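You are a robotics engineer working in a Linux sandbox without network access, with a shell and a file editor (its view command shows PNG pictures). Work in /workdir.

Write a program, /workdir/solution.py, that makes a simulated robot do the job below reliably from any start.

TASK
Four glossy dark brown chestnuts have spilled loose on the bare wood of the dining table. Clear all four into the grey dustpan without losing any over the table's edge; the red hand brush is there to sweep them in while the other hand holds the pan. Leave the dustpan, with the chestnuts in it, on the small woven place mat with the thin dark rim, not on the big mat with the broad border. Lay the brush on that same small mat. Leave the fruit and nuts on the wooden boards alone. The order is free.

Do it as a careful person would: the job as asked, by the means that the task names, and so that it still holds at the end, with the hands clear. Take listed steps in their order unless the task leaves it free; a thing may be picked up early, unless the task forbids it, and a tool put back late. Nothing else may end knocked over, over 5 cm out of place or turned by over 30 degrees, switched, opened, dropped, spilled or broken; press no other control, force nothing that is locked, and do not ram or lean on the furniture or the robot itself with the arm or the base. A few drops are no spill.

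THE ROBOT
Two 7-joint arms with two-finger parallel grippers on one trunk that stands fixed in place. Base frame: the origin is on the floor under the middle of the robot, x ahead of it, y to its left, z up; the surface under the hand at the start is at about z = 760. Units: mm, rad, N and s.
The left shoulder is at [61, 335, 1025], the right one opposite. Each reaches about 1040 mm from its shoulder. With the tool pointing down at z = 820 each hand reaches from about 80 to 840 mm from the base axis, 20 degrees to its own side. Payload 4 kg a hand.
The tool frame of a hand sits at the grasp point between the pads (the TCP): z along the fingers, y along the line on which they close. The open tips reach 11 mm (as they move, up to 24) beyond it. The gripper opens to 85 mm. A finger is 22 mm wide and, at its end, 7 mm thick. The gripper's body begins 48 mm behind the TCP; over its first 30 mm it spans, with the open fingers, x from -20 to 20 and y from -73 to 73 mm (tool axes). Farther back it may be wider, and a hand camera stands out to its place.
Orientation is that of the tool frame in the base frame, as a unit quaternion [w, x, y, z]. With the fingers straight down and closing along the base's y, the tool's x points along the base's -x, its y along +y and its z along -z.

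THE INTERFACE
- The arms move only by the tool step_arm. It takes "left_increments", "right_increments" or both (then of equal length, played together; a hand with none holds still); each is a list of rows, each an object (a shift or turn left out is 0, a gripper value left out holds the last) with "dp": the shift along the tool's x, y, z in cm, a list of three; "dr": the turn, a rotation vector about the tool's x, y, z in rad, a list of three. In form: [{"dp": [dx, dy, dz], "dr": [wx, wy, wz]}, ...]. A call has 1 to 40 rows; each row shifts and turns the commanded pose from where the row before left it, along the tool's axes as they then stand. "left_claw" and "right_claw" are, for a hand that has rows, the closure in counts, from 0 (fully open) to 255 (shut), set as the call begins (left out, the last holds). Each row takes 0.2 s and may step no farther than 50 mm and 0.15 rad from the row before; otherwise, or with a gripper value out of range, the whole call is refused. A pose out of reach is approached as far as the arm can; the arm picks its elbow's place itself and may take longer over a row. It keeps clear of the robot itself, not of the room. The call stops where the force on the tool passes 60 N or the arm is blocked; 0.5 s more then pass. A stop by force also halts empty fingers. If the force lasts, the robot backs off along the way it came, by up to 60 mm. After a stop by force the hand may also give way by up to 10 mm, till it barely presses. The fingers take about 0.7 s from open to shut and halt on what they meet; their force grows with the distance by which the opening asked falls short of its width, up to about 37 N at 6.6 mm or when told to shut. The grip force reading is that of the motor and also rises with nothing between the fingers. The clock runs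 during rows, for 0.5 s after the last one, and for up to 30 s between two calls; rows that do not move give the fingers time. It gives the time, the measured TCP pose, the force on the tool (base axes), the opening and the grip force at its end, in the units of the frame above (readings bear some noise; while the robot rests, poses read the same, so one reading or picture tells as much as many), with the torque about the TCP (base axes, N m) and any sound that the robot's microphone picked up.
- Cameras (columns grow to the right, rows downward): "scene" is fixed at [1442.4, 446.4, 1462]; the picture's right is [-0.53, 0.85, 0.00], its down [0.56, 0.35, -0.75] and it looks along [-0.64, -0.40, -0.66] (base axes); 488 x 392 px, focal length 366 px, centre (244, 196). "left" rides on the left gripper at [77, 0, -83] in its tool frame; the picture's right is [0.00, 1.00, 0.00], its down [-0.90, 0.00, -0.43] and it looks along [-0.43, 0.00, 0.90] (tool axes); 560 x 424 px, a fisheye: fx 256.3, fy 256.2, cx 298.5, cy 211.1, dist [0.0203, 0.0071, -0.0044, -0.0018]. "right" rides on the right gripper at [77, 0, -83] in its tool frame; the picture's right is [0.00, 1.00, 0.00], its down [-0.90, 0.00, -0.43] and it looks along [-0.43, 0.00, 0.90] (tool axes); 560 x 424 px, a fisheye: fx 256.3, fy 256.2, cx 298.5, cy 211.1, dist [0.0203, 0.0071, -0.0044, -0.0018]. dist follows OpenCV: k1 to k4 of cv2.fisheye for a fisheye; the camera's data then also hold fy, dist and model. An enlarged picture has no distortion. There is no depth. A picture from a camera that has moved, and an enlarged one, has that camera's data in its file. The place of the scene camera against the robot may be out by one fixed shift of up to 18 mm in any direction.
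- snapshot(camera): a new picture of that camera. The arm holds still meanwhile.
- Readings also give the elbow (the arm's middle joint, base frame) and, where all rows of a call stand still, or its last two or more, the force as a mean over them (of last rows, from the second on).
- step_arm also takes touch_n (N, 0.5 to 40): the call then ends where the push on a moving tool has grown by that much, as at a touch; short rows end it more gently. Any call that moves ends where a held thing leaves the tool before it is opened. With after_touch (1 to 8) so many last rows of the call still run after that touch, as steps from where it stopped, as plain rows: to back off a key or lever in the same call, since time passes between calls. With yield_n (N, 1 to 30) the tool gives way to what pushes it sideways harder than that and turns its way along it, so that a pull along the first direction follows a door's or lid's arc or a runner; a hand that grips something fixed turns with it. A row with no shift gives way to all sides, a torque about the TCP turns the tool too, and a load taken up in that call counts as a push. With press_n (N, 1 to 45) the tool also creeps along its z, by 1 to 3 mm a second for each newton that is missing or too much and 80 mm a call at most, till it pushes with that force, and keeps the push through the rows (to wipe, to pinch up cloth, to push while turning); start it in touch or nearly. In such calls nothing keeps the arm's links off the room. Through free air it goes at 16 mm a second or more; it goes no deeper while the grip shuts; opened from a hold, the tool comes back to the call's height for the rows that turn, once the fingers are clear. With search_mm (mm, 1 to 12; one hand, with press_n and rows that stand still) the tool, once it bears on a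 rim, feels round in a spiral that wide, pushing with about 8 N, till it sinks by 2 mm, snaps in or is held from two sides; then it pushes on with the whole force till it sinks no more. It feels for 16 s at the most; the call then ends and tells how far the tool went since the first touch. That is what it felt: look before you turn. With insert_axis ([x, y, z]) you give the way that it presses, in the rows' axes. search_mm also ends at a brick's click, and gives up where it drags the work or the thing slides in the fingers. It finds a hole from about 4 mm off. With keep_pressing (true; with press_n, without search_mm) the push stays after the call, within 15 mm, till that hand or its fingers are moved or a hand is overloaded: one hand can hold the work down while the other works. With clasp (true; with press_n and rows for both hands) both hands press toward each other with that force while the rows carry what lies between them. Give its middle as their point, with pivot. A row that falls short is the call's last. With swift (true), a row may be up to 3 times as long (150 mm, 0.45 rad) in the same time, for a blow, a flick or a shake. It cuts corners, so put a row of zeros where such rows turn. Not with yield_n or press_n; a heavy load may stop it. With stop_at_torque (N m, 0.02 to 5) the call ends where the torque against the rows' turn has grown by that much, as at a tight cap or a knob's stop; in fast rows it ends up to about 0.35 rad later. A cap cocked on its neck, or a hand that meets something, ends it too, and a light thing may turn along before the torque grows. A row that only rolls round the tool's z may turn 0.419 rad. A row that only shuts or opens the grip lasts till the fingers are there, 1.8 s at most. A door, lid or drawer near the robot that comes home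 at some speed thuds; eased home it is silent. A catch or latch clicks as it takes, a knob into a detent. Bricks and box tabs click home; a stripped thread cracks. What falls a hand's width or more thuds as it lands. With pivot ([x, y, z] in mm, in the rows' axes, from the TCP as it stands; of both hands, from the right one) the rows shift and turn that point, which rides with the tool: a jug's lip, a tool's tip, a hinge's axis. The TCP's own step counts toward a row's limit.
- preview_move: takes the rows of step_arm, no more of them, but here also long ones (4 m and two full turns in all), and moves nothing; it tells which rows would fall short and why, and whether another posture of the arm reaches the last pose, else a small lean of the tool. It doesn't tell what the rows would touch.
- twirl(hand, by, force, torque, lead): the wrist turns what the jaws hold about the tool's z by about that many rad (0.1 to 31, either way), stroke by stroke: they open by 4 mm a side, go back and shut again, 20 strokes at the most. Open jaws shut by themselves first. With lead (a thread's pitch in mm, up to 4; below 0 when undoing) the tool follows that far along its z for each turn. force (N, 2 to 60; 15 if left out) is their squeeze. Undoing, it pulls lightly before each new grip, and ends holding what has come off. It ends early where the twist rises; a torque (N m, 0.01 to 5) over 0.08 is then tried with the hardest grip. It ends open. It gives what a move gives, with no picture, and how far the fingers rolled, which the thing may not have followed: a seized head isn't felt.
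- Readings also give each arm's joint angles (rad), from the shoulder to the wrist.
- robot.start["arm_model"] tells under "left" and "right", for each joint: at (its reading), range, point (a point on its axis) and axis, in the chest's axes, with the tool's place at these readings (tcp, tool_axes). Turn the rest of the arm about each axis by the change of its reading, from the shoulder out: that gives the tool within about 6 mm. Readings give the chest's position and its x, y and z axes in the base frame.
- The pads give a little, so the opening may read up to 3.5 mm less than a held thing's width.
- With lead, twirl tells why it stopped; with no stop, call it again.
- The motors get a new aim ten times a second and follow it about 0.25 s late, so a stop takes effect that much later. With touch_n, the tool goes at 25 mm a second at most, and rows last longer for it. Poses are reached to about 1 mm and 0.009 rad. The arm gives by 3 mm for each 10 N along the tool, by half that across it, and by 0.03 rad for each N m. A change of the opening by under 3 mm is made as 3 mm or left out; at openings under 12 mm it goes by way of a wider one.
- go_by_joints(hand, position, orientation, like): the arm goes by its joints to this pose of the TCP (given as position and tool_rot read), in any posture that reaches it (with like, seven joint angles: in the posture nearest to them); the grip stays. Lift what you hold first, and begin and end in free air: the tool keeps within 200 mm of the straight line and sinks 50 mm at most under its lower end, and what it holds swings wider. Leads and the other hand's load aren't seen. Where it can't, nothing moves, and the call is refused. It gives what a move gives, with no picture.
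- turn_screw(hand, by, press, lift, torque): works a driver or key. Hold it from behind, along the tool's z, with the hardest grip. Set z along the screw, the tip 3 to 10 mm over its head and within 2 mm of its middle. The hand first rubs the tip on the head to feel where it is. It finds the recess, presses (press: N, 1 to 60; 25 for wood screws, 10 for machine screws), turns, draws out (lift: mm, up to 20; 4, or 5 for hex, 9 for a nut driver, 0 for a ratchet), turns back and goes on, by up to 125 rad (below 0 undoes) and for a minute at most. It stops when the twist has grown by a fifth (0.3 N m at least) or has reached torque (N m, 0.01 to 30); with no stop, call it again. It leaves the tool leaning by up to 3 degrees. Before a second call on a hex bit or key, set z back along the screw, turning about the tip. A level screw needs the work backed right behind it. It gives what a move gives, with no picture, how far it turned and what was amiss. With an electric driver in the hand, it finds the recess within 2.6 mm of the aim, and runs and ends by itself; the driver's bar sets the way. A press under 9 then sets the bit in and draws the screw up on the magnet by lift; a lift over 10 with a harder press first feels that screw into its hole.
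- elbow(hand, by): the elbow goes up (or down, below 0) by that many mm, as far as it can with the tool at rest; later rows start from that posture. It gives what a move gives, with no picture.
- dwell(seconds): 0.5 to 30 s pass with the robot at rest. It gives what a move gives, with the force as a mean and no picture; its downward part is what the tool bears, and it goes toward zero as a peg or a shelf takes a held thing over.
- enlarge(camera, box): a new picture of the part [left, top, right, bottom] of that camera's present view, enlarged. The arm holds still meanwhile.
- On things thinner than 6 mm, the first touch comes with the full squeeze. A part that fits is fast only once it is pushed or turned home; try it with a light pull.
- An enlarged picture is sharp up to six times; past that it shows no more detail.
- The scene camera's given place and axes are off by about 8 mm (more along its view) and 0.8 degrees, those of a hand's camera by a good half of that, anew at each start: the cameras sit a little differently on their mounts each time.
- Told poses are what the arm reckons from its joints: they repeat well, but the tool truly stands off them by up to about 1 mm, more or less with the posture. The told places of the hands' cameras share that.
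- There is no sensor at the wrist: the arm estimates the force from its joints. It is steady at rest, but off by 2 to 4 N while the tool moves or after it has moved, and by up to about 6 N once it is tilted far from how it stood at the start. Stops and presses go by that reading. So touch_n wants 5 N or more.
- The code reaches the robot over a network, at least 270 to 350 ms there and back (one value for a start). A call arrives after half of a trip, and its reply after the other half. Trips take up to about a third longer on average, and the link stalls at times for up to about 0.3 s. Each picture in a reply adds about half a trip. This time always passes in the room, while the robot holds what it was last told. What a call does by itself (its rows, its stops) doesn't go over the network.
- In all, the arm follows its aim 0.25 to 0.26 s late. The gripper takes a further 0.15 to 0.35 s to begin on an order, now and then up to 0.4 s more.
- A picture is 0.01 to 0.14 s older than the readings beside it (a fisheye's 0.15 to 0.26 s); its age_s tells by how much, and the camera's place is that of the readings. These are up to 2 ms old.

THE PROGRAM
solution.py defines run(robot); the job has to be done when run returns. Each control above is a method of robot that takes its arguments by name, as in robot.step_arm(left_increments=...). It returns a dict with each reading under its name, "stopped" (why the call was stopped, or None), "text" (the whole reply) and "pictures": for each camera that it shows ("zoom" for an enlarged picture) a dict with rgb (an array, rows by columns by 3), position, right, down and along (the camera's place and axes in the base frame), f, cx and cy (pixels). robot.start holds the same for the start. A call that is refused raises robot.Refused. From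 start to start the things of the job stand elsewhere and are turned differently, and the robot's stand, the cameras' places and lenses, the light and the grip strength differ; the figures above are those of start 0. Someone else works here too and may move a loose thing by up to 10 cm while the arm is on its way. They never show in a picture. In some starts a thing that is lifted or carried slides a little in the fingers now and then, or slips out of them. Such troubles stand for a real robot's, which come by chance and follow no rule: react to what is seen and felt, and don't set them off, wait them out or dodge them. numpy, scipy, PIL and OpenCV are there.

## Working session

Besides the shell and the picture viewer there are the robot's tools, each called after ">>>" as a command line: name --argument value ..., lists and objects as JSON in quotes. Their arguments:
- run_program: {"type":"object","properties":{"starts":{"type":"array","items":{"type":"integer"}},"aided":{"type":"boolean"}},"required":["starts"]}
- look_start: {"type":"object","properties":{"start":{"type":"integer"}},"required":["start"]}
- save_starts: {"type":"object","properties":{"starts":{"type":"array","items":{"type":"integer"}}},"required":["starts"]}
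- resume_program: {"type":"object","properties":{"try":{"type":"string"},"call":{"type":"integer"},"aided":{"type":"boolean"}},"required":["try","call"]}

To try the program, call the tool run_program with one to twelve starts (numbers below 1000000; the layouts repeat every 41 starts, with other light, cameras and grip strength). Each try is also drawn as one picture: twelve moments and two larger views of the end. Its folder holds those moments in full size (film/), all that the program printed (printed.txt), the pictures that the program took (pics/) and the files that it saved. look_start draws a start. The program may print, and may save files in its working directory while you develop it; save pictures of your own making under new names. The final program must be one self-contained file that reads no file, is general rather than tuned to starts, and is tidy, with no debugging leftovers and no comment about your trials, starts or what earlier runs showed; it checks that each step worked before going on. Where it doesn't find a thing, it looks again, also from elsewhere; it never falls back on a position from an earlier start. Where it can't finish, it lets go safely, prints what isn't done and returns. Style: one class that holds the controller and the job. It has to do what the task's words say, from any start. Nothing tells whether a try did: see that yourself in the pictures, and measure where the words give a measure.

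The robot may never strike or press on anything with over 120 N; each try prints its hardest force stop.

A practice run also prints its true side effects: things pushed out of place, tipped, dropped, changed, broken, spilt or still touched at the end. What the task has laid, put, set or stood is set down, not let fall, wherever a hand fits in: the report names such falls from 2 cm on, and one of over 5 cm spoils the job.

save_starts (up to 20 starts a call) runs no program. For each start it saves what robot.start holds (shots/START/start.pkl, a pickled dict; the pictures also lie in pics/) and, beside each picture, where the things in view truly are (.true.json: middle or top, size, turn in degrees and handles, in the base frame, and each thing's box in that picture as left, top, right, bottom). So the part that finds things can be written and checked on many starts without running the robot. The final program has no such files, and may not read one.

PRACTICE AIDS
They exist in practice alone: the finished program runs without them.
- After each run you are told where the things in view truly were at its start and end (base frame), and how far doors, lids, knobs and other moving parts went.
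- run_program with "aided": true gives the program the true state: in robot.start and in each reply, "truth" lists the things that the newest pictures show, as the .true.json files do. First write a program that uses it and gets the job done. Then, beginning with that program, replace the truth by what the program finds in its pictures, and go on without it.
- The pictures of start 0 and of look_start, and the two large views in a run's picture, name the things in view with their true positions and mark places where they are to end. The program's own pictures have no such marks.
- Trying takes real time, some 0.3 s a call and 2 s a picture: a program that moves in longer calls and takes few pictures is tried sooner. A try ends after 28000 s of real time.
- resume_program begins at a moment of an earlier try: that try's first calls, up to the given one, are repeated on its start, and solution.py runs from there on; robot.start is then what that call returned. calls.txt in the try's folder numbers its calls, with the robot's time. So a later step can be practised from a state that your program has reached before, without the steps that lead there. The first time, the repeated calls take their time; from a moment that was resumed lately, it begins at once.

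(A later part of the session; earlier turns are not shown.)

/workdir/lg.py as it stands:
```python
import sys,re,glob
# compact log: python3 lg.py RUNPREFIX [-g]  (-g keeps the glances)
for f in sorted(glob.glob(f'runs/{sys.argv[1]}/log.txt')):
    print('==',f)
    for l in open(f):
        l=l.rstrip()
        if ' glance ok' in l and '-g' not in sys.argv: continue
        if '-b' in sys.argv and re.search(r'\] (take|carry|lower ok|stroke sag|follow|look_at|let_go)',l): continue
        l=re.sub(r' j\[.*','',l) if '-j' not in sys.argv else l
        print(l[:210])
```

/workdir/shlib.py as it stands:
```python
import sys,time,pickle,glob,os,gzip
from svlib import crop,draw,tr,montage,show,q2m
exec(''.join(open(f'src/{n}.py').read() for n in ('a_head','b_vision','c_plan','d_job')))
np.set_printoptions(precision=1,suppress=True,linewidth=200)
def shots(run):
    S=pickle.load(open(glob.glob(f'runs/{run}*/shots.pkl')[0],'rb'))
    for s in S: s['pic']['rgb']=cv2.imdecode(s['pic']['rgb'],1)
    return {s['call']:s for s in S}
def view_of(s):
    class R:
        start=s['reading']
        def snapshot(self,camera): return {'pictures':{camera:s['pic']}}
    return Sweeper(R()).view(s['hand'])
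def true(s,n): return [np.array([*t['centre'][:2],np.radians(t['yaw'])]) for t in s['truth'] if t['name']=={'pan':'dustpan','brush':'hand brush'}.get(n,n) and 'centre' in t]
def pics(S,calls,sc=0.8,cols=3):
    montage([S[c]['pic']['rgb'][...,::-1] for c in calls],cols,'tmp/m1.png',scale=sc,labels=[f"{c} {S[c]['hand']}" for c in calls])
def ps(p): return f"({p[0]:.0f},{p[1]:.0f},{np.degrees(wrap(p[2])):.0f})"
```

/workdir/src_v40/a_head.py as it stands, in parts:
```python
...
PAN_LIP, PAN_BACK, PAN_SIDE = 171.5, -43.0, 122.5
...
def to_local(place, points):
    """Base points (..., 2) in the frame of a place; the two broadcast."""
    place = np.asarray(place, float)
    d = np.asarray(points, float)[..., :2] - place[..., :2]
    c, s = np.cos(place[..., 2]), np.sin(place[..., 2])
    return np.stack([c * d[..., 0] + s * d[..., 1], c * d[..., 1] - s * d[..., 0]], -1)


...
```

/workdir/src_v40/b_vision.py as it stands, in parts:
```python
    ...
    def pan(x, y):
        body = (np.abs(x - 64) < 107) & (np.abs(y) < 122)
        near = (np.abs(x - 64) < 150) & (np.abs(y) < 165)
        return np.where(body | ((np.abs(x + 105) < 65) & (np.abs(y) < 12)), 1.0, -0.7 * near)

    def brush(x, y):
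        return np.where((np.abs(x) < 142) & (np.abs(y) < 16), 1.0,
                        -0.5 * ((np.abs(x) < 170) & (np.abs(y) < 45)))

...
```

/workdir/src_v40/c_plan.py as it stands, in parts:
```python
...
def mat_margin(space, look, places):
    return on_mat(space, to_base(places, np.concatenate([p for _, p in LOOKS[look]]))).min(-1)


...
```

```bash
cd /workdir; cat > chk.py <<'EOF'
# usage: lines "start pan(x y yaw) mat(x y yaw) brush(x y yaw) nuts(x y)*4" from the true end report
from shlib import *
for l in sys.stdin:
    v=[float(a) for a in l.split()]
    if not v: continue
    pl=lambda k,d=0: np.array([v[k],v[k+1],np.radians(v[k+2]+d)])
    sc=SimpleNamespace(mat=pl(4,-90)); n=to_local(pl(1),np.reshape(v[10:],(4,2)))
    print(int(v[0]),'pan in mat by',round(mat_margin(sc,'pan',pl(1))),'brush',round(mat_margin(sc,'brush',pl(7))),'| nuts behind lip by >=',round(PAN_LIP-n[:,0].max()),'inside walls by >=',round(PAN_SIDE-np.abs(n[:,1]).max()))
EOF
python3 chk.py <<'EOF'
12317 793 -353 -45 771 -375 45 709 -507 -46 822 -424 852 -390 820 -392 795 -437
12319 884 -315 -30 877 -268 45 774 -133 15 961 -320 952 -348 938 -373 907 -356
12322 463 833 45 410 806 135 275 665 -45 512 836 534 864 504 878 495 812
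12324 815 -296 -44 806 -340 45 642 -364 136 828 -377 832 -340 857 -361 873 -336
12310 856 213 15 810 230 90 604 229 -89 909 262 924 233 926 201 889 225
12313 862 260 0 810 280 90 615 273 75 938 230 904 294 906 232 934 289
12315 877 203 0 810 230 90 629 232 75 951 264 939 232 962 201 927 198
12316 861 211 0 810 230 90 602 228 90 933 242 912 176 938 194 940 162
EOF
python3 lg.py '040_start1231[79]' -b | grep -v release | cut -c1-170; python3 lg.py '040_start12324' -b | grep -v release| cut -c1-170
```

```text
12317 pan in mat by 31 brush 26 | nuts behind lip by >= 101 inside walls by >= 65
12319 pan in mat by 27 brush 30 | nuts behind lip by >= 96 inside walls by >= 88
12322 pan in mat by 44 brush 40 | nuts behind lip by >= 99 inside walls by >= 85
12324 pan in mat by 22 brush 31 | nuts behind lip by >= 96 inside walls by >= 73
12310 pan in mat by 32 brush 43 | nuts behind lip by >= 101 inside walls by >= 89
12313 pan in mat by 42 brush 35 | nuts behind lip by >= 96 inside walls by >= 88
12315 pan in mat by 36 brush 44 | nuts behind lip by >= 86 inside walls by >= 62
12316 pan in mat by 44 brush 46 | nuts behind lip by >= 92 inside walls by >= 74
== runs/040_start12317/log.txt
[59 c26] survey pan(633,-885,115) brush(376,-473,57) nuts (508,-610) (305,-838) (265,-645) (272,-460) load  mat(777,-380,135) edge(346,-344,-45)
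[221 c88] stroke IN 1 cost 898 (550,-653,-165)->(503,-477,-165)
[267 c108] stroke gather 1 cost 1025 (251,-812,-75)->(374,-779,-75)
[291 c123] stroke IN 1 cost 212 (375,-858,-0)->(375,-647,-0)
[384 c165] stroke gather 1 cost 1953 (217,-730,90)->(474,-730,90)
[427 c186] stroke IN 1 cost 470 (575,-676,-165)->(528,-499,-165)
   plan_sweep #5 NONE 0s
   plan_sweep #6 NONE 0s
[550 c239] survey pan(792,-333,-44) brush(610,-408,135) nuts (270,-455) load (74,-46) (78,25) (76,-9) mat(777,-380,135) edge(343,-342,-45)
[615 c265] stroke gather 1 cost 3158 (282,-581,120)->(392,-518,120)
[783 c334] stroke gather 1 cost 3493 (373,-276,-120)->(440,-315,-120)
   c372 STOP stopped in row 16 (left hand): the held thing left the tool; the commanded pose is now the measured one
[891 c372] EXC in carry RuntimeError('the pan slipped out of the fingers') | pan(700,-300,-90) brush(401,-325,-135) nuts (405,-428) load (81,22) (72,-58) (68,-16)
[941 c399] survey pan(723,-302,-80) brush(410,-322,-135) nuts (408,-435) load (78,21) (70,-51) (70,-13) mat(777,-380,-45) edge(316,-453,-55)
   plan_sweep #11 NONE 0s
[1002 c428] stroke gather 1 cost 3234 (419,-561,120)->(529,-498,120)
   plan_sweep #13 NONE 1s
[1022 c441] stroke gather 1 cost 2270 (425,-455,75)->(499,-475,75)
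   plan_sweep #15 NONE 1s
[1054 c461] stroke gather 1 cost 2440 (462,-448,60)->(529,-486,60)
[1065 c469] glance CHANGED  (578,-448) load (72,-55) (81,20) (72,-16)
   plan_sweep #17 NONE 1s
[1077 c476] stroke gather 1 cost 1530 (459,-491,45)->(640,-673,45)
[1124 c497] glance CHANGED  (720,-595) load (64,-56) (83,14) (70,-16)
[1135 c504] stroke IN 1 cost 484 (694,-657,15)->(652,-503,15)
[1275 c567] survey pan(799,-356,-45) brush(715,-514,-46) nuts  load (62,-56) (71,16) (48,-7) (73,-28) mat(778,-380,135) edge(346,-344,-45)
[1275 c567] END real 3211s pictures 136 mem 448 go_by_joints 448 snapshot 232 step_arm 2191 preview_move 222
== runs/040_start12319/log.txt
[61 c26] survey pan(781,-798,121) brush(541,-518,-165) nuts (352,-685) (440,-320) (518,-330) (268,-510) load  mat(879,-268,135) edge(347,-342,-45)
[217 c88] stroke IN 1 cost 1013 (426,-759,165)->(473,-583,165)
[254 c106] stroke gather 1 cost 2656 (267,-614,120)->(429,-521,120)
[280 c121] stroke gather 1 cost 2101 (292,-471,45)->(346,-526,45)
[322 c141] stroke gather 1 cost 2395 (389,-467,-60)->(499,-403,-60)
[350 c155] stroke gather 1 cost 2328 (366,-393,75)->(440,-413,75)
[362 c163] EXC in glance RuntimeError("a chestnut isn't where it was") | pan(650,-250,-60) brush(412,-405,75) nuts (538,-412) (494,-334) load (71,-27)
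[429 c195] survey pan(650,-247,-61) brush(418,-398,76) nuts (540,-412) (492,-335) (520,-330) load (73,-29) mat(879,-268,135) edge(347,-342,-45)
[549 c241] stroke gather 2 cost 2065 (440,-245,-90)->(566,-245,-90)
[593 c261] stroke gather 2 cost 3075 (414,-366,-45)->(504,-276,-45)
[676 c302] stroke IN 3 cost 540 (597,-242,-30)->(483,-439,-30)
[786 c351] survey pan(883,-314,-30) brush(777,-133,15) nuts  load (46,-21) (75,33) (81,-21) (81,8) mat(880,-268,135) edge(347,-342,-45)
[786 c351] END real 2050s pictures 90 mem 408 go_by_joints 259 snapshot 166 step_arm 1450 preview_move 105
== runs/040_start12324/log.txt
[58 c25] survey pan(689,-883,126) brush(577,-444,131) nuts (390,-570) (480,-468) (248,-562) (420,-375) load  mat(808,-332,-45) edge(347,-342,-45)
[180 c66] glance CHANGED  (468,-482) (410,-390) (462,-238) (248,-562) load
[205 c75] glance CHANGED  (228,-572) (375,-580) (468,-482) (410,-390) (462,-238) load
[240 c91] stroke gather 1 cost 1076 (347,-681,105)->(673,-593,105)
[296 c112] stroke IN 1 cost 793 (658,-572,30)->(567,-414,30)
[327 c127] stroke gather 1 cost 1559 (359,-519,45)->(491,-651,45)
[372 c147] stroke IN 1 cost 831 (654,-644,-180)->(654,-462,-180)
[510 c200] stroke gather 1 cost 3288 (389,-265,-105)->(569,-314,-105)
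[538 c215] EXC in glance RuntimeError("a chestnut isn't where it was") | pan(400,-651,45) brush(586,-374,-45) nuts (242,-578) load (49,-1) (71,-13)
[544 c218] EXC in carry RuntimeError("the left hand didn't get there: None") | pan(400,-651,45) brush(573,-430,-45) nuts (242,-578) load (49,-1) (71,-13)
[548 c220] lower WRONG sag -2.0
[560 c225] lower WRONG sag -2.0
[571 c230] lower WRONG sag -2.0
[574 c232] lower WRONG sag -2.0
[643 c264] survey pan(401,-647,46) brush(724,-329,-41) nuts (635,-452) (250,-560) load (48,-15) (78,-3) mat(808,-332,-44) edge(347,-342,-45)
[700 c292] stroke IN 1 cost 689 (636,-348,-60)->(478,-439,-60)
[848 c345] stroke gather 1 cost 3271 (200,-668,105)->(322,-635,105)
[883 c365] stroke gather 1 cost 919 (238,-592,60)->(400,-685,60)
[910 c380] stroke IN 1 cost 184 (521,-691,165)->(583,-458,165)
[1032 c434] survey pan(816,-287,-44) brush(647,-358,136) nuts  load (73,12) (69,-48) (46,-21) (75,-15) mat(808,-332,135) edge(347,-342,-45)
[1032 c434] END real 2622s pictures 101 mem 417 step_arm 1802 go_by_joints 366 snapshot 182 preview_move 178
```

View /workdir/runs/040_start12317/film.png

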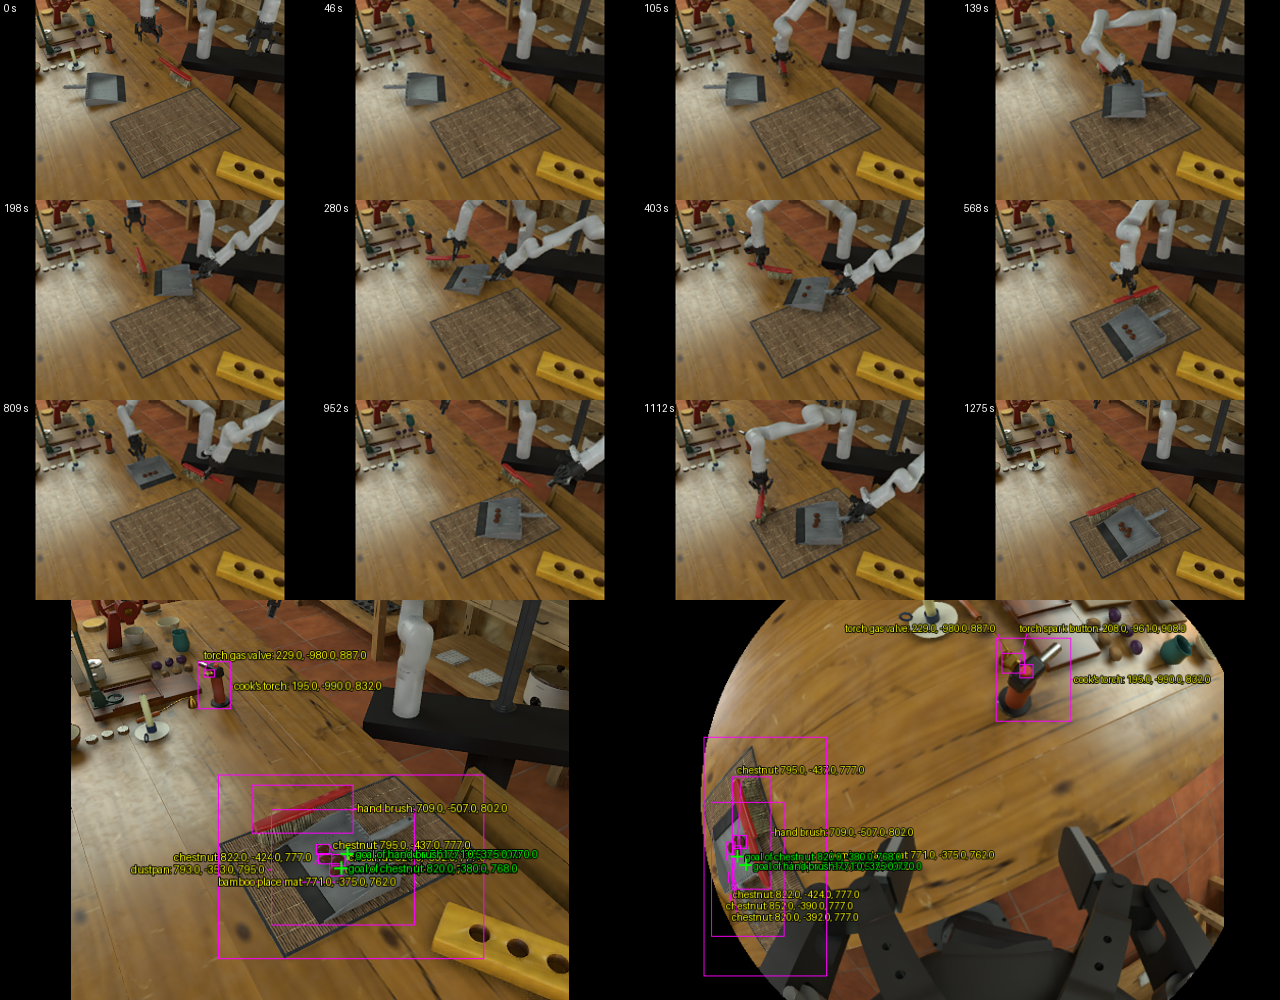

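```bash
cd /workdir && wc -l src/*.py && cat build.sh && cat src/a_head.py
```

```text
  148 src/a_head.py
  361 src/b_vision.py
  720 src/c_plan.py
  548 src/d_job.py
   80 src/z_debug.py
 1857 total
#!/bin/sh
cd /workdir; cat src/a_head.py src/b_vision.py src/c_plan.py src/d_job.py > solution.py
[ "$1" = final ] || cat src/z_debug.py >> solution.py
python3 -c "import ast;ast.parse(open('solution.py').read())" && wc -l solution.py
"""Sweep four chestnuts into the dustpan, then leave pan and brush on the small mat.

Lengths are in mm and angles in rad. A thing's place is (x, y, yaw) in the base frame.
In a thing's own frame x points from the handle to the lip or head, and z is the
height above the table.
"""
import contextlib
import itertools
import re
from types import SimpleNamespace

import cv2
import numpy as np
from scipy import ndimage, sparse
from scipy.sparse.csgraph import dijkstra
from scipy.spatial import cKDTree
from scipy.spatial.transform import Rotation

TABLE = 760.0
HANDS = ("left", "right")
CHESTNUTS = 4
NUT_RADIUS = 17.0
MAT_SIZE = np.array([550.0, 370.0])
MAT_HEIGHT = 3.0
WOOD_HUE = 0.41
PAN_LIP, PAN_BACK, PAN_SIDE = 171.5, -43.0, 122.5
PAN_SAFE = 104.0       # a chestnut nearer to the lip than this is not yet in the pan

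# The top view: a grid on the table's plane, rows along x and columns along y.
CELL = 2.5
COARSE = 10.0
ORIGIN = np.array([0.0, -1300.0])
SHAPE = (560, 1040)
GRID = ORIGIN + CELL * np.moveaxis(np.indices(SHAPE), 0, -1).astype(np.float32)
COARSE_GRID = GRID[::4, ::4]


# ---------------------------------------------------------------- geometry

def turn(vector):
    return Rotation.from_rotvec(vector).as_matrix()


def wrap(angle):
    return (angle + np.pi) % (2 * np.pi) - np.pi


def heading(yaw):
    return np.stack([np.cos(yaw), np.sin(yaw)], -1)


def length(vectors):
    return np.linalg.norm(vectors, axis=-1)


def nearest(points, others):
    """How far each point is from the nearest of the others, seen from above."""
    return length(points[..., None, :2] - others[:, :2]).min(-1, initial=1e4)


def to_base(places, points):
    """Points (m, 2 or more) of a thing's frame, for places (..., 3), as (..., m, 2 or more)."""
    places, points = np.asarray(places, float), np.asarray(points, float)
    c, s = np.cos(places[..., 2:]), np.sin(places[..., 2:])
    out = np.broadcast_to(points, places.shape[:-1] + points.shape).copy()
    out[..., 0] = places[..., :1] + c * points[:, 0] - s * points[:, 1]
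    out[..., 1] = places[..., 1:2] + s * points[:, 0] + c * points[:, 1]
    return out


def to_local(place, points):
    """Base points (..., 2) in the frame of a place; the two broadcast."""
    place = np.asarray(place, float)
    d = np.asarray(points, float)[..., :2] - place[..., :2]
    c, s = np.cos(place[..., 2]), np.sin(place[..., 2])
    return np.stack([c * d[..., 0] + s * d[..., 1], c * d[..., 1] - s * d[..., 0]], -1)


def box(x0, x1, half, z0, z1, rise=0.0):
    """Corners of a bar along x whose x0 end stands higher by rise."""
    return np.array([(x, y, z + rise * (x == x0)) for x in (x0, x1) for y in (-half, half)
                     for z in (z0, z1)], float)


def mirrored(points):
    points = np.array(points, float)
    other = points.copy()
    other[:, 1] *= -1
    return np.concatenate([points, other])


def on_side(points, side):
    """The standing brush's points after it has toppled; side is where its bristles point."""
    return np.stack([points[:, 0], side * (39 - points[:, 2]), 18 + side * points[:, 1]], -1)


def on_back(points):
    """The standing brush's points after it has rolled onto its back."""
    return np.stack([points[:, 0], -points[:, 1], 68.5 - 0.054 * points[:, 0] - points[:, 2]], -1)


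def cell_of(points, cell=CELL):
    return (np.asarray(points)[..., :2] - ORIGIN) / cell


def sample(grid, points, cell=CELL):
    """The grid's values at base points; beyond it, those of its border."""
    index = np.rint(cell_of(points, cell)).astype(int)
    return grid[..., np.clip(index[..., 0], 0, grid.shape[-2] - 1),
                np.clip(index[..., 1], 0, grid.shape[-1] - 1)]


def fill(grid, points, value, cell=CELL, corner=0):
    """Paint the convex hull of base points into a grid."""
    corners = np.rint((cell_of(points, cell) - corner)[:, ::-1] * 16).astype(np.int32)
    cv2.fillConvexPoly(grid, cv2.convexHull(corners), value, shift=4)


def ramp(value, low, high):
    return np.clip((value - low) / (high - low), 0, 1)


def disc(radius):
    return cv2.getStructuringElement(cv2.MORPH_ELLIPSE, (2 * radius + 1, 2 * radius + 1))


# What the cameras see of the things: convex parts, back to front, each with its colour.
PAN_RIM = mirrored([(PAN_LIP, PAN_SIDE, 2), (0, PAN_SIDE, 52), (PAN_BACK, PAN_SIDE, 55)])
PAN_FOOT = mirrored([(PAN_LIP, PAN_SIDE, 0), (PAN_BACK, PAN_SIDE, 0)])
PAN_HANDLE = box(-170, -38, 11, 34, 50, rise=14)
BRUSH_PARTS = [("straw", box(-16, 136, 19, 0, 48)),
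               ("red", mirrored([(x, y, z) for x, y in ((-21, 16), (100, 16), (141, 11))
                                 for z in (51, 61)])),
               ("red", box(-137, -10, 9.5, 53, 66, rise=8))]
UPTURNED = "brush, bristles up"
LOOKS = {
    "pan": [("shaded", np.concatenate([PAN_RIM, PAN_FOOT])), ("grey", PAN_RIM),
            ("grey", PAN_HANDLE)],
    "walls": [("grey", np.array([(PAN_LIP, y, 0), (0, y, 52), (PAN_BACK, y, 55), (PAN_BACK, y, 0)]))
              for y in (-PAN_SIDE, PAN_SIDE)] + [("grey", box(PAN_BACK, PAN_BACK, PAN_SIDE, 0, 55)),
                                                 ("grey", PAN_HANDLE)],
    "chestnut": [("brown", box(-14, 14, 14, 0, 19))],
    "mat": [("woven", box(-275, 275, 185, 0, 3))],
    "brush": BRUSH_PARTS,
    "brush, bristles left": [(c, on_side(p, 1)) for c, p in BRUSH_PARTS],
    "brush, bristles right": [(c, on_side(p, -1)) for c, p in BRUSH_PARTS],
    UPTURNED: [(c, on_back(p)) for c, p in BRUSH_PARTS[::-1]],
}
```

```bash
cd /workdir && cat src/b_vision.py | head -520
```

```text
# ---------------------------------------------------------------- vision

def lens_curve(picture, angle):
    k, square = picture["dist"], angle * angle
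    return angle * (1 + square * (k[0] + square * (k[1] + square * (k[2] + square * k[3]))))


def project(picture, points):
    offset = (points - picture["position"]).astype(np.float32)
    x, y, z = (offset @ np.float32(picture[axis]) for axis in ("right", "down", "along"))
    if "dist" in picture:
        radius = np.hypot(x, y) + 1e-6
        scale = lens_curve(picture, np.minimum(np.arctan2(radius, z), 1.5)) / radius
    else:
        scale = 1 / np.maximum(z, 1e-3)
    return (np.float32(picture["cx"] + picture["f"] * scale * x),
            np.float32(picture["cy"] + picture.get("fy", picture["f"]) * scale * y))


def pixel_rays(picture, step):
    """Unit rays through every step-th pixel, and their angles off the camera's axis."""
    rows, columns = picture["rgb"].shape[:2]
    v, u = np.mgrid[0:rows:step, 0:columns:step] + (step - 1) / 2
    x, y = (u - picture["cx"]) / picture["f"], (v - picture["cy"]) / picture["f"]
    radius = np.hypot(x, y) + 1e-9
    if "dist" in picture:
        angles = np.linspace(0, 1.5, 150)
        angle = np.interp(radius, lens_curve(picture, angles), angles)
    else:
        angle = np.arctan(radius)
    side = np.sin(angle) / radius
    axes = np.array([picture[axis] for axis in ("right", "down", "along")])
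    return np.stack([x * side, y * side, np.cos(angle)], -1) @ axes, angle


def behind_fingers(rays, eye, gap):
    """Which rays of a hand camera, all in the tool's frame, meet its own gripper."""
    half, tip = gap / 2, 24 - 13 * (gap / 85) ** 2
    hidden = np.zeros(rays.shape[:2], bool)
    for x in (17, 0, -14):
        reach = (x - eye[0]) / np.minimum(rays[..., 0], -1e-3)
        y, back = np.abs(eye[1] + reach * rays[..., 1]), tip - eye[2] - reach * rays[..., 2]
        window = (y < half - 10 - 0.55 * np.maximum(back - 32, 0)) & (back < tip + 40)
        hidden |= (back > -5) & (y < half + 18 + 0.75 * back) & ~window
    return hidden


def behind_balls(rays, eye, balls):
    hidden = np.zeros(rays.shape[:2], bool)
    for *centre, radius in balls:
        offset = np.array(centre) - eye
        hidden |= rays @ offset > np.sqrt(max(offset @ offset - radius ** 2, 0))
    return hidden


def tint(rgb):
    """Hue (0 yellow, 1 red; a sheen leaves it as it is) and depth of a warm colour."""
    red, green, blue = np.moveaxis(rgb, -1, 0)
    return (red - green) / np.maximum(red - blue, 4), (red - blue) / red


def make_view(picture, arm_balls, tool=None):
    """A picture laid onto the table's plane, as maps of how well each colour fits.

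    Its weight is 0 where the robot or the picture's border hides the table.
    """
    eye = np.asarray(picture["position"], float)
    rgb = cv2.GaussianBlur(np.float32(picture["rgb"]), (0, 0), 0.7) + 5
    rays, angle = pixel_rays(picture, 2)
    hidden = behind_balls(rays, eye, arm_balls) | (angle > 1.02) | (rays[..., 2] > -0.3)
    if tool is not None:
        position, rotation, gap = tool
        hidden |= behind_fingers(rays @ rotation, (eye - position) @ rotation, gap)
    clear = cv2.resize(np.float32(~hidden), rgb.shape[1::-1])

    hue, depth = tint(rgb)
    wood = rgb[(clear > 0.99) & (depth > 0.55) & (hue > 0.28) & (hue < 0.54)]
    red, green, blue = np.median(wood, 0) if len(wood) > 3000 else (137, 100, 47)
    rgb[..., 0] *= np.clip((green - WOOD_HUE * blue) / (1 - WOOD_HUE) / red, 0.87, 1.13)

    u, v = project(picture, np.dstack([GRID, np.full(SHAPE, TABLE, np.float32)]))
    seen = cv2.remap(clear, u, v, cv2.INTER_LINEAR) > 0.99
    top = cv2.remap(rgb, u, v, cv2.INTER_LINEAR, borderMode=cv2.BORDER_REPLICATE)
    hue, depth = tint(top)
    light = np.log(top[..., 1] / np.float32(green))
    glare = ramp(top[..., 1], 150, 200) * ramp(depth, 0.45, 0.3)
    steep = (eye[2] - TABLE) / np.hypot(length(GRID - np.float32(eye[:2])), eye[2] - TABLE)
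    maps = dict(
        weight=seen * steep ** 2 * (1 - 0.9 * glare), hue=hue, depth=depth, light=light,
        red=ramp(hue, 0.74, 0.84) * ramp(depth, 0.3, 0.5),
        straw=ramp(hue, 0.3, 0.2) * ramp(depth, 0.17, 0.24),
        grey=ramp(depth, 0.22, 0.1) * ramp(light, -1.35, -1.05),
        brown=(ramp(hue, 0.5, 0.58) * ramp(hue, 0.85, 0.77) * ramp(depth, 0.15, 0.3)
               * ramp(light, 0.1, -0.3)))
    return SimpleNamespace(eye=eye, **{name: np.float16(layer) for name, layer in maps.items()})


def widened(view):
    """A view with its maps, which are kept at half precision, fit for filtering."""
    return SimpleNamespace(**{name: np.float32(layer) for name, layer in vars(view).items()})


def cast(view, points):
    """Where points (x, y, height above the table) appear on the table's plane."""
    height = view.eye[2] - TABLE
    scale = height / np.maximum(height - points[..., 2:3], 15)
    return view.eye[:2] + (points[..., :2] - view.eye[:2]) * scale


def raised(view, layer, height, cell=CELL):
    """One of a view's maps as it falls on the plane that far above the table."""
    scale = (view.eye[2] - TABLE) / (view.eye[2] - TABLE - height)
    row, column = cell_of(view.eye) * (1 - scale)
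    step = scale * cell / CELL
    size = (int(SHAPE[1] * CELL / cell), int(SHAPE[0] * CELL / cell))
    return cv2.warpAffine(layer, np.array([[step, 0, column], [0, step, row]]), size,
                          flags=cv2.INTER_LINEAR | cv2.WARP_INVERSE_MAP)


def agreement(views, parts, place):
    """How well the views show a thing's parts at a place, and the most that they could."""
    total = most = 0.0
    placed = [to_base(place, points) for _, points in parts]
    for view in views:
        outlines = [cast(view, points) for points in placed]
        cells = cell_of(np.concatenate(outlines))
        low = np.clip(np.floor(cells.min(0)).astype(int), 0, SHAPE)
        high = np.clip(np.ceil(cells.max(0)).astype(int) + 1, 0, SHAPE)
        window = np.s_[low[0]:high[0], low[1]:high[1]]
        if not view.weight[window].any():
            continue
        labels = np.zeros(high - low, np.uint8)
        for number, outline in enumerate(outlines, 1):
            fill(labels, outline, number, corner=low)
        for number, (colour, _) in enumerate(parts, 1):
            inside = labels == number
            weight = np.float32(view.weight[window][inside])
            if colour == "shaded":
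                total += weight @ view.grey[window][inside]
            elif colour == "straw":
                total += 0.3 * weight @ view.straw[window][inside]
            else:
                total += weight @ (2 * getattr(view, colour)[window][inside] - 1)
                most += weight.sum()
    return total, most


def climb(value, start, steps, last):
    """Pattern search for the highest value, down to that share of the first steps."""
    best, top = np.array(start, float), value(start)
    moves = np.concatenate([steps, -np.asarray(steps)])
    share = 1.0
    while share >= last:
        improved = False
        for move in moves:
            trial = best + move * share
            result = value(trial)
            if result > top:
                best, top, improved = trial, result, True
        share *= 1.0 if improved else 0.5
    return best, top


def refine(views, look, place, step=12.0):
    """Fit a thing's outline to the views, beginning at a place.

    The cameras sit a little off their marks, so each view may then shift it slightly.
    """
    parts = LOOKS[look]
    views = sorted(views, key=lambda view: -agreement([view], parts, place)[1])[:5]
    along, across = heading(place[2]), heading(place[2] + np.pi / 2)
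    steps = np.array([(*along, 0), (*across, 0), (0, 0, 1 / 130),
                      (*across * 0.6, 1 / 130), (*across * -0.6, 1 / 130)])
    joint, _ = climb(lambda p: agreement(views, parts, p)[0], place, step * steps, 0.7 / step)
    fits = []
    for view in views:
        stiffness = agreement([view], parts, joint)[1] / 30 ** 2
        own, _ = climb(lambda p: agreement([view], parts, p)[0]
                       - stiffness * length(p[:2] - joint[:2]) ** 2, joint, 4 * steps[:2], 0.25)
        fits.append((*own, *agreement([view], parts, own)))
    fits = np.array(fits)
    total, most = fits[:, 3:].sum(0)
    return SimpleNamespace(look=look, place=np.average(fits[:, :3], 0, fits[:, 4] + 1e-6),
                           total=total, seen=most * CELL ** 2, quality=total / max(most, 1e-6))


def best_matches(layer, cell, stencil, yaws, count):
    """The places where a stencil (a function of local x and y) fits a map best."""
    half = int(360 / cell)
    offsets = cell * (np.moveaxis(np.indices((2 * half + 1,) * 2), 0, -1) - half)
    found = []
    for yaw in yaws:
        kernel = np.float32(stencil(*np.moveaxis(to_local((0, 0, yaw), offsets), -1, 0)))
        response = cv2.filter2D(layer, -1, kernel, borderType=cv2.BORDER_CONSTANT)
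        index = np.unravel_index(response.argmax(), response.shape)
        found.append((response[index], np.array([*(ORIGIN + cell * np.array(index)), yaw])))
    chosen = []
    for _, place in sorted(found, key=lambda item: -item[0]):
        if all(length(place[:2] - other[:2]) > 100 or abs(wrap(place[2] - other[2])) > 0.7
               for other in chosen):
            chosen.append(place)
    return chosen[:count]


def find_thing(views, name):
    """Search the whole table for the pan or the brush; None if it doesn't show."""
    def pan(x, y):
        body = (np.abs(x - 64) < 107) & (np.abs(y) < 122)
        near = (np.abs(x - 64) < 150) & (np.abs(y) < 165)
        return np.where(body | ((np.abs(x + 105) < 65) & (np.abs(y) < 12)), 1.0, -0.7 * near)

    def brush(x, y):
        return np.where((np.abs(x) < 142) & (np.abs(y) < 16), 1.0,
                        -0.5 * ((np.abs(x) < 170) & (np.abs(y) < 45)))

    fits = []
    for look in (look for look in LOOKS if look.startswith(name)):
        colour, height, stencil = (("grey", 20, pan) if name == "pan" else
                                   ("red", 62 if look == "brush" else 25, brush))
        layer = sum(raised(view, cv2.blur(getattr(view, colour) * view.weight, (3, 3)), height, 7.5)
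                    for view in map(widened, views))
        for place in best_matches(layer, 7.5, stencil, np.arange(36) * np.pi / 18, 4):
            fits.append(refine(views, look, place, 24.0))
    best = max(fits, key=lambda fit: fit.total)
    return best if best.quality > 0.4 and best.seen > 1500 else None


def find_mat(views):
    """The place of the small mat, by its size and its thin dark rim; None if it doesn't show."""
    weight, woven, rim = 0.05, 0, 0
    for view in map(widened, views):
        weight += view.weight
        hue, depth = cv2.blur(view.hue, (5, 5)), cv2.blur(view.depth, (5, 5))
        streaks = cv2.blur(np.abs(view.light - cv2.blur(view.light, (5, 5))), (9, 9))
        woven += view.weight * (ramp(depth, 0.58, 0.48) * ramp(depth, 0.15, 0.25)
                                * ramp(hue, 0.6, 0.52) * ramp(streaks, 0.01, 0.03))
        smooth = cv2.GaussianBlur(view.light, (0, 0), 1.0)
        groove = cv2.morphologyEx(smooth, cv2.MORPH_BLACKHAT, disc(4))
        rim += view.weight * ramp(groove, 0.1, 0.5) * ramp(view.depth, 0.5, 0.3)
    woven, rim = np.float32(woven / weight), np.float32(rim / weight)

    def stencil(x, y):
        beyond = np.maximum(np.abs(x) - MAT_SIZE[0] / 2, np.abs(y) - MAT_SIZE[1] / 2)
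        return np.where(beyond < 0, 1.0, -1.5 * (beyond < 35))

    half = MAT_SIZE / 2 - 4
    run = np.linspace(-1, 1, 60)
    sides = np.array([half * p for s in (-1, 1) for p in
                      (np.stack([run, run * 0 + s], -1), np.stack([run * 0 + s, run], -1))])

    def on_rim(layer, place):
        cells = cell_of(to_base(place, sides.reshape(-1, 2))).T
        return ndimage.map_coordinates(layer, cells, order=1).reshape(4, -1).mean(1)

    fits = []
    blurs = [cv2.GaussianBlur(rim, (0, 0), sigma) for sigma in (6, 2.5, 1)]
    coarse = raised(views[0], cv2.blur(woven, (4, 4)), 0, 10.0)
    for place in best_matches(coarse, 10.0, stencil, np.arange(36) * np.pi / 36, 4):
        for layer in blurs:
            place, _ = climb(lambda p: on_rim(layer, p).sum(), place, np.diag([8, 8, 0.03]), 0.05)
        inside = sample(woven, to_base(place, sides.reshape(-1, 2) * 0.7)).mean()
        fits.append((np.sort(on_rim(blurs[-1], place))[1:].mean() * min(inside, 0.5), place))
    value, place = max(fits, key=lambda fit: fit[0])
    return place if value > 0.06 else None


def find_edge(views):
    """The table's near edge, as a place on it whose x points onto the table.

    The floor shows beyond it, in places; on its other side there is none.
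    """
    floor = wood = 0
    for view in views:
        weight = np.float32(view.weight) * (view.weight > 0.25) * (view.depth > 0.3)
        floor += weight * (view.hue > 0.56)
        wood += weight * (view.hue > 0.3) * (view.hue < 0.5)
    seen = (floor > 0) & (length(GRID) < 1100)
    points, votes = GRID[seen], (floor / (floor + wood + 0.05))[seen]
    step = np.repeat([-4, 0, 1], [24, 1, 24])

    def best_line(yaw):
        bands = np.clip(np.rint(points @ heading(yaw) / CELL), 0, 500).astype(int)
        response = np.convolve(np.bincount(bands, votes, 501), step, "same")[80:400]
        return response.max(), (80 + response.argmax()) * CELL

    yaw = max(np.arange(-1.4, 1.41, 0.03), key=lambda a: best_line(a)[0])
    yaw = max(yaw + np.arange(-0.04, 0.041, 0.004), key=lambda a: best_line(a)[0])
    return np.array([*(best_line(yaw)[1] * heading(yaw)), yaw])


def outline_of(view, things, margin):
    """Where things, given as (look, place), hide the table in a view."""
    mask = np.zeros(SHAPE, np.uint8)
    for look, place in things:
        for _, points in LOOKS[look]:
            fill(mask, cast(view, to_base(place, points)), 1)
    return cv2.dilate(mask, disc(round(margin / CELL))) > 0


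def nut_maps(views, hiders):
    """How much each cell looks like a chestnut's middle, and how well it is seen."""
    radius = CELL * length(np.moveaxis(np.indices((29, 29)), 0, -1) - 14)
    core, ring = (np.float32(m / m.sum()) for m in (radius < 13, (radius > 22) & (radius < 33)))
    total, support = np.zeros(SHAPE, np.float32), np.zeros(SHAPE, np.float32)
    for view in map(widened, views):
        shown = ~outline_of(view, hiders, 3)
        weight = cv2.erode(raised(view, view.weight * shown, 11), disc(4))
        odd = np.maximum(ramp(view.hue, 0.48, 0.56) * ramp(view.depth, 0.15, 0.3),
                         ramp(view.light, -0.7, -1.1)) * shown * (view.weight > 0)
        score = (cv2.filter2D(raised(view, view.brown, 11), -1, core)
                 - cv2.filter2D(raised(view, odd, 11), -1, ring))
        total += weight * (cv2.dilate(score, disc(2)) * 0.8 + score * 0.2)
        support += weight
    return total / (support + 0.1), support


def peaks(layer, least, count):
    """The highest peaks of a map as rows of x, y and height, a chestnut's width apart."""
    layer, found = layer.copy(), []
    while len(found) < count and layer.max() > least:
        row, column = np.unravel_index(layer.argmax(), SHAPE)
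        found.append((*GRID[row, column], layer[row, column]))
        cv2.circle(layer, (int(column), int(row)), round(26 / CELL), 0, -1)
    return np.reshape(found, (-1, 3))


def find_chestnuts(views, pan, brush):
    """The maps of loose chestnuts, and those in the pan in its frame (None if it doesn't show)."""
    score, support = nut_maps(views, [("walls", pan), (brush.look, brush.place)])
    local = np.float32(to_local(pan, GRID))
    x, y = np.moveaxis(local, -1, 0)
    inside = (x > PAN_BACK) & (x < PAN_LIP) & (np.abs(y) < PAN_SIDE)
    load = to_local(pan, peaks(score * inside, 0.25, CHESTNUTS))
    load = load[load[:, 0] < PAN_SAFE]
    inside[inside] = (x[inside] < PAN_SAFE) | (nearest(local[inside], load) < 26)
    shown = (support[(np.abs(x - 65) < 45) & (np.abs(y) < 85)] > 0.12).mean() > 0.9
    return score * ~inside, support, load if shown else None


def find_heights(views, edge, things):
    """How high other things stand around the table, on the coarse grid.

    Space is free where a view looks through it onto bare wood, the floor or one of the things.
    """
    levels = np.arange(0, 201, 20)
    free = np.zeros((len(levels),) + COARSE_GRID.shape[:2], bool)
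    inside = to_local(edge, GRID)[..., 0]
    for view in map(widened, views):
        wood = ((view.hue > 0.32) & (view.hue < 0.56) & (view.depth > 0.3) & (view.depth < 0.8)
                & (view.light > -0.9))
        floor = (view.hue > 0.52) & (view.depth > 0.2)
        bare = (wood & (inside > -15)) | (floor & (inside < 15)) | outline_of(view, things, 15)
        bare = cv2.morphologyEx(np.uint8(bare), cv2.MORPH_CLOSE, disc(2)) * (view.weight > 0.12)
        bare = np.float32(cv2.erode(bare, disc(2)))
        free |= np.array([raised(view, bare, level, COARSE) > 0.5 for level in levels])
    standing = np.logical_and.accumulate(~free).sum(0) * 20.0
    beside = np.where(free[:6].all(0), 0.0, 110.0)
    heights = np.float32(np.where(inside[::4, ::4] > 0, standing, beside))
    return ndimage.grey_opening(heights, 2)
```

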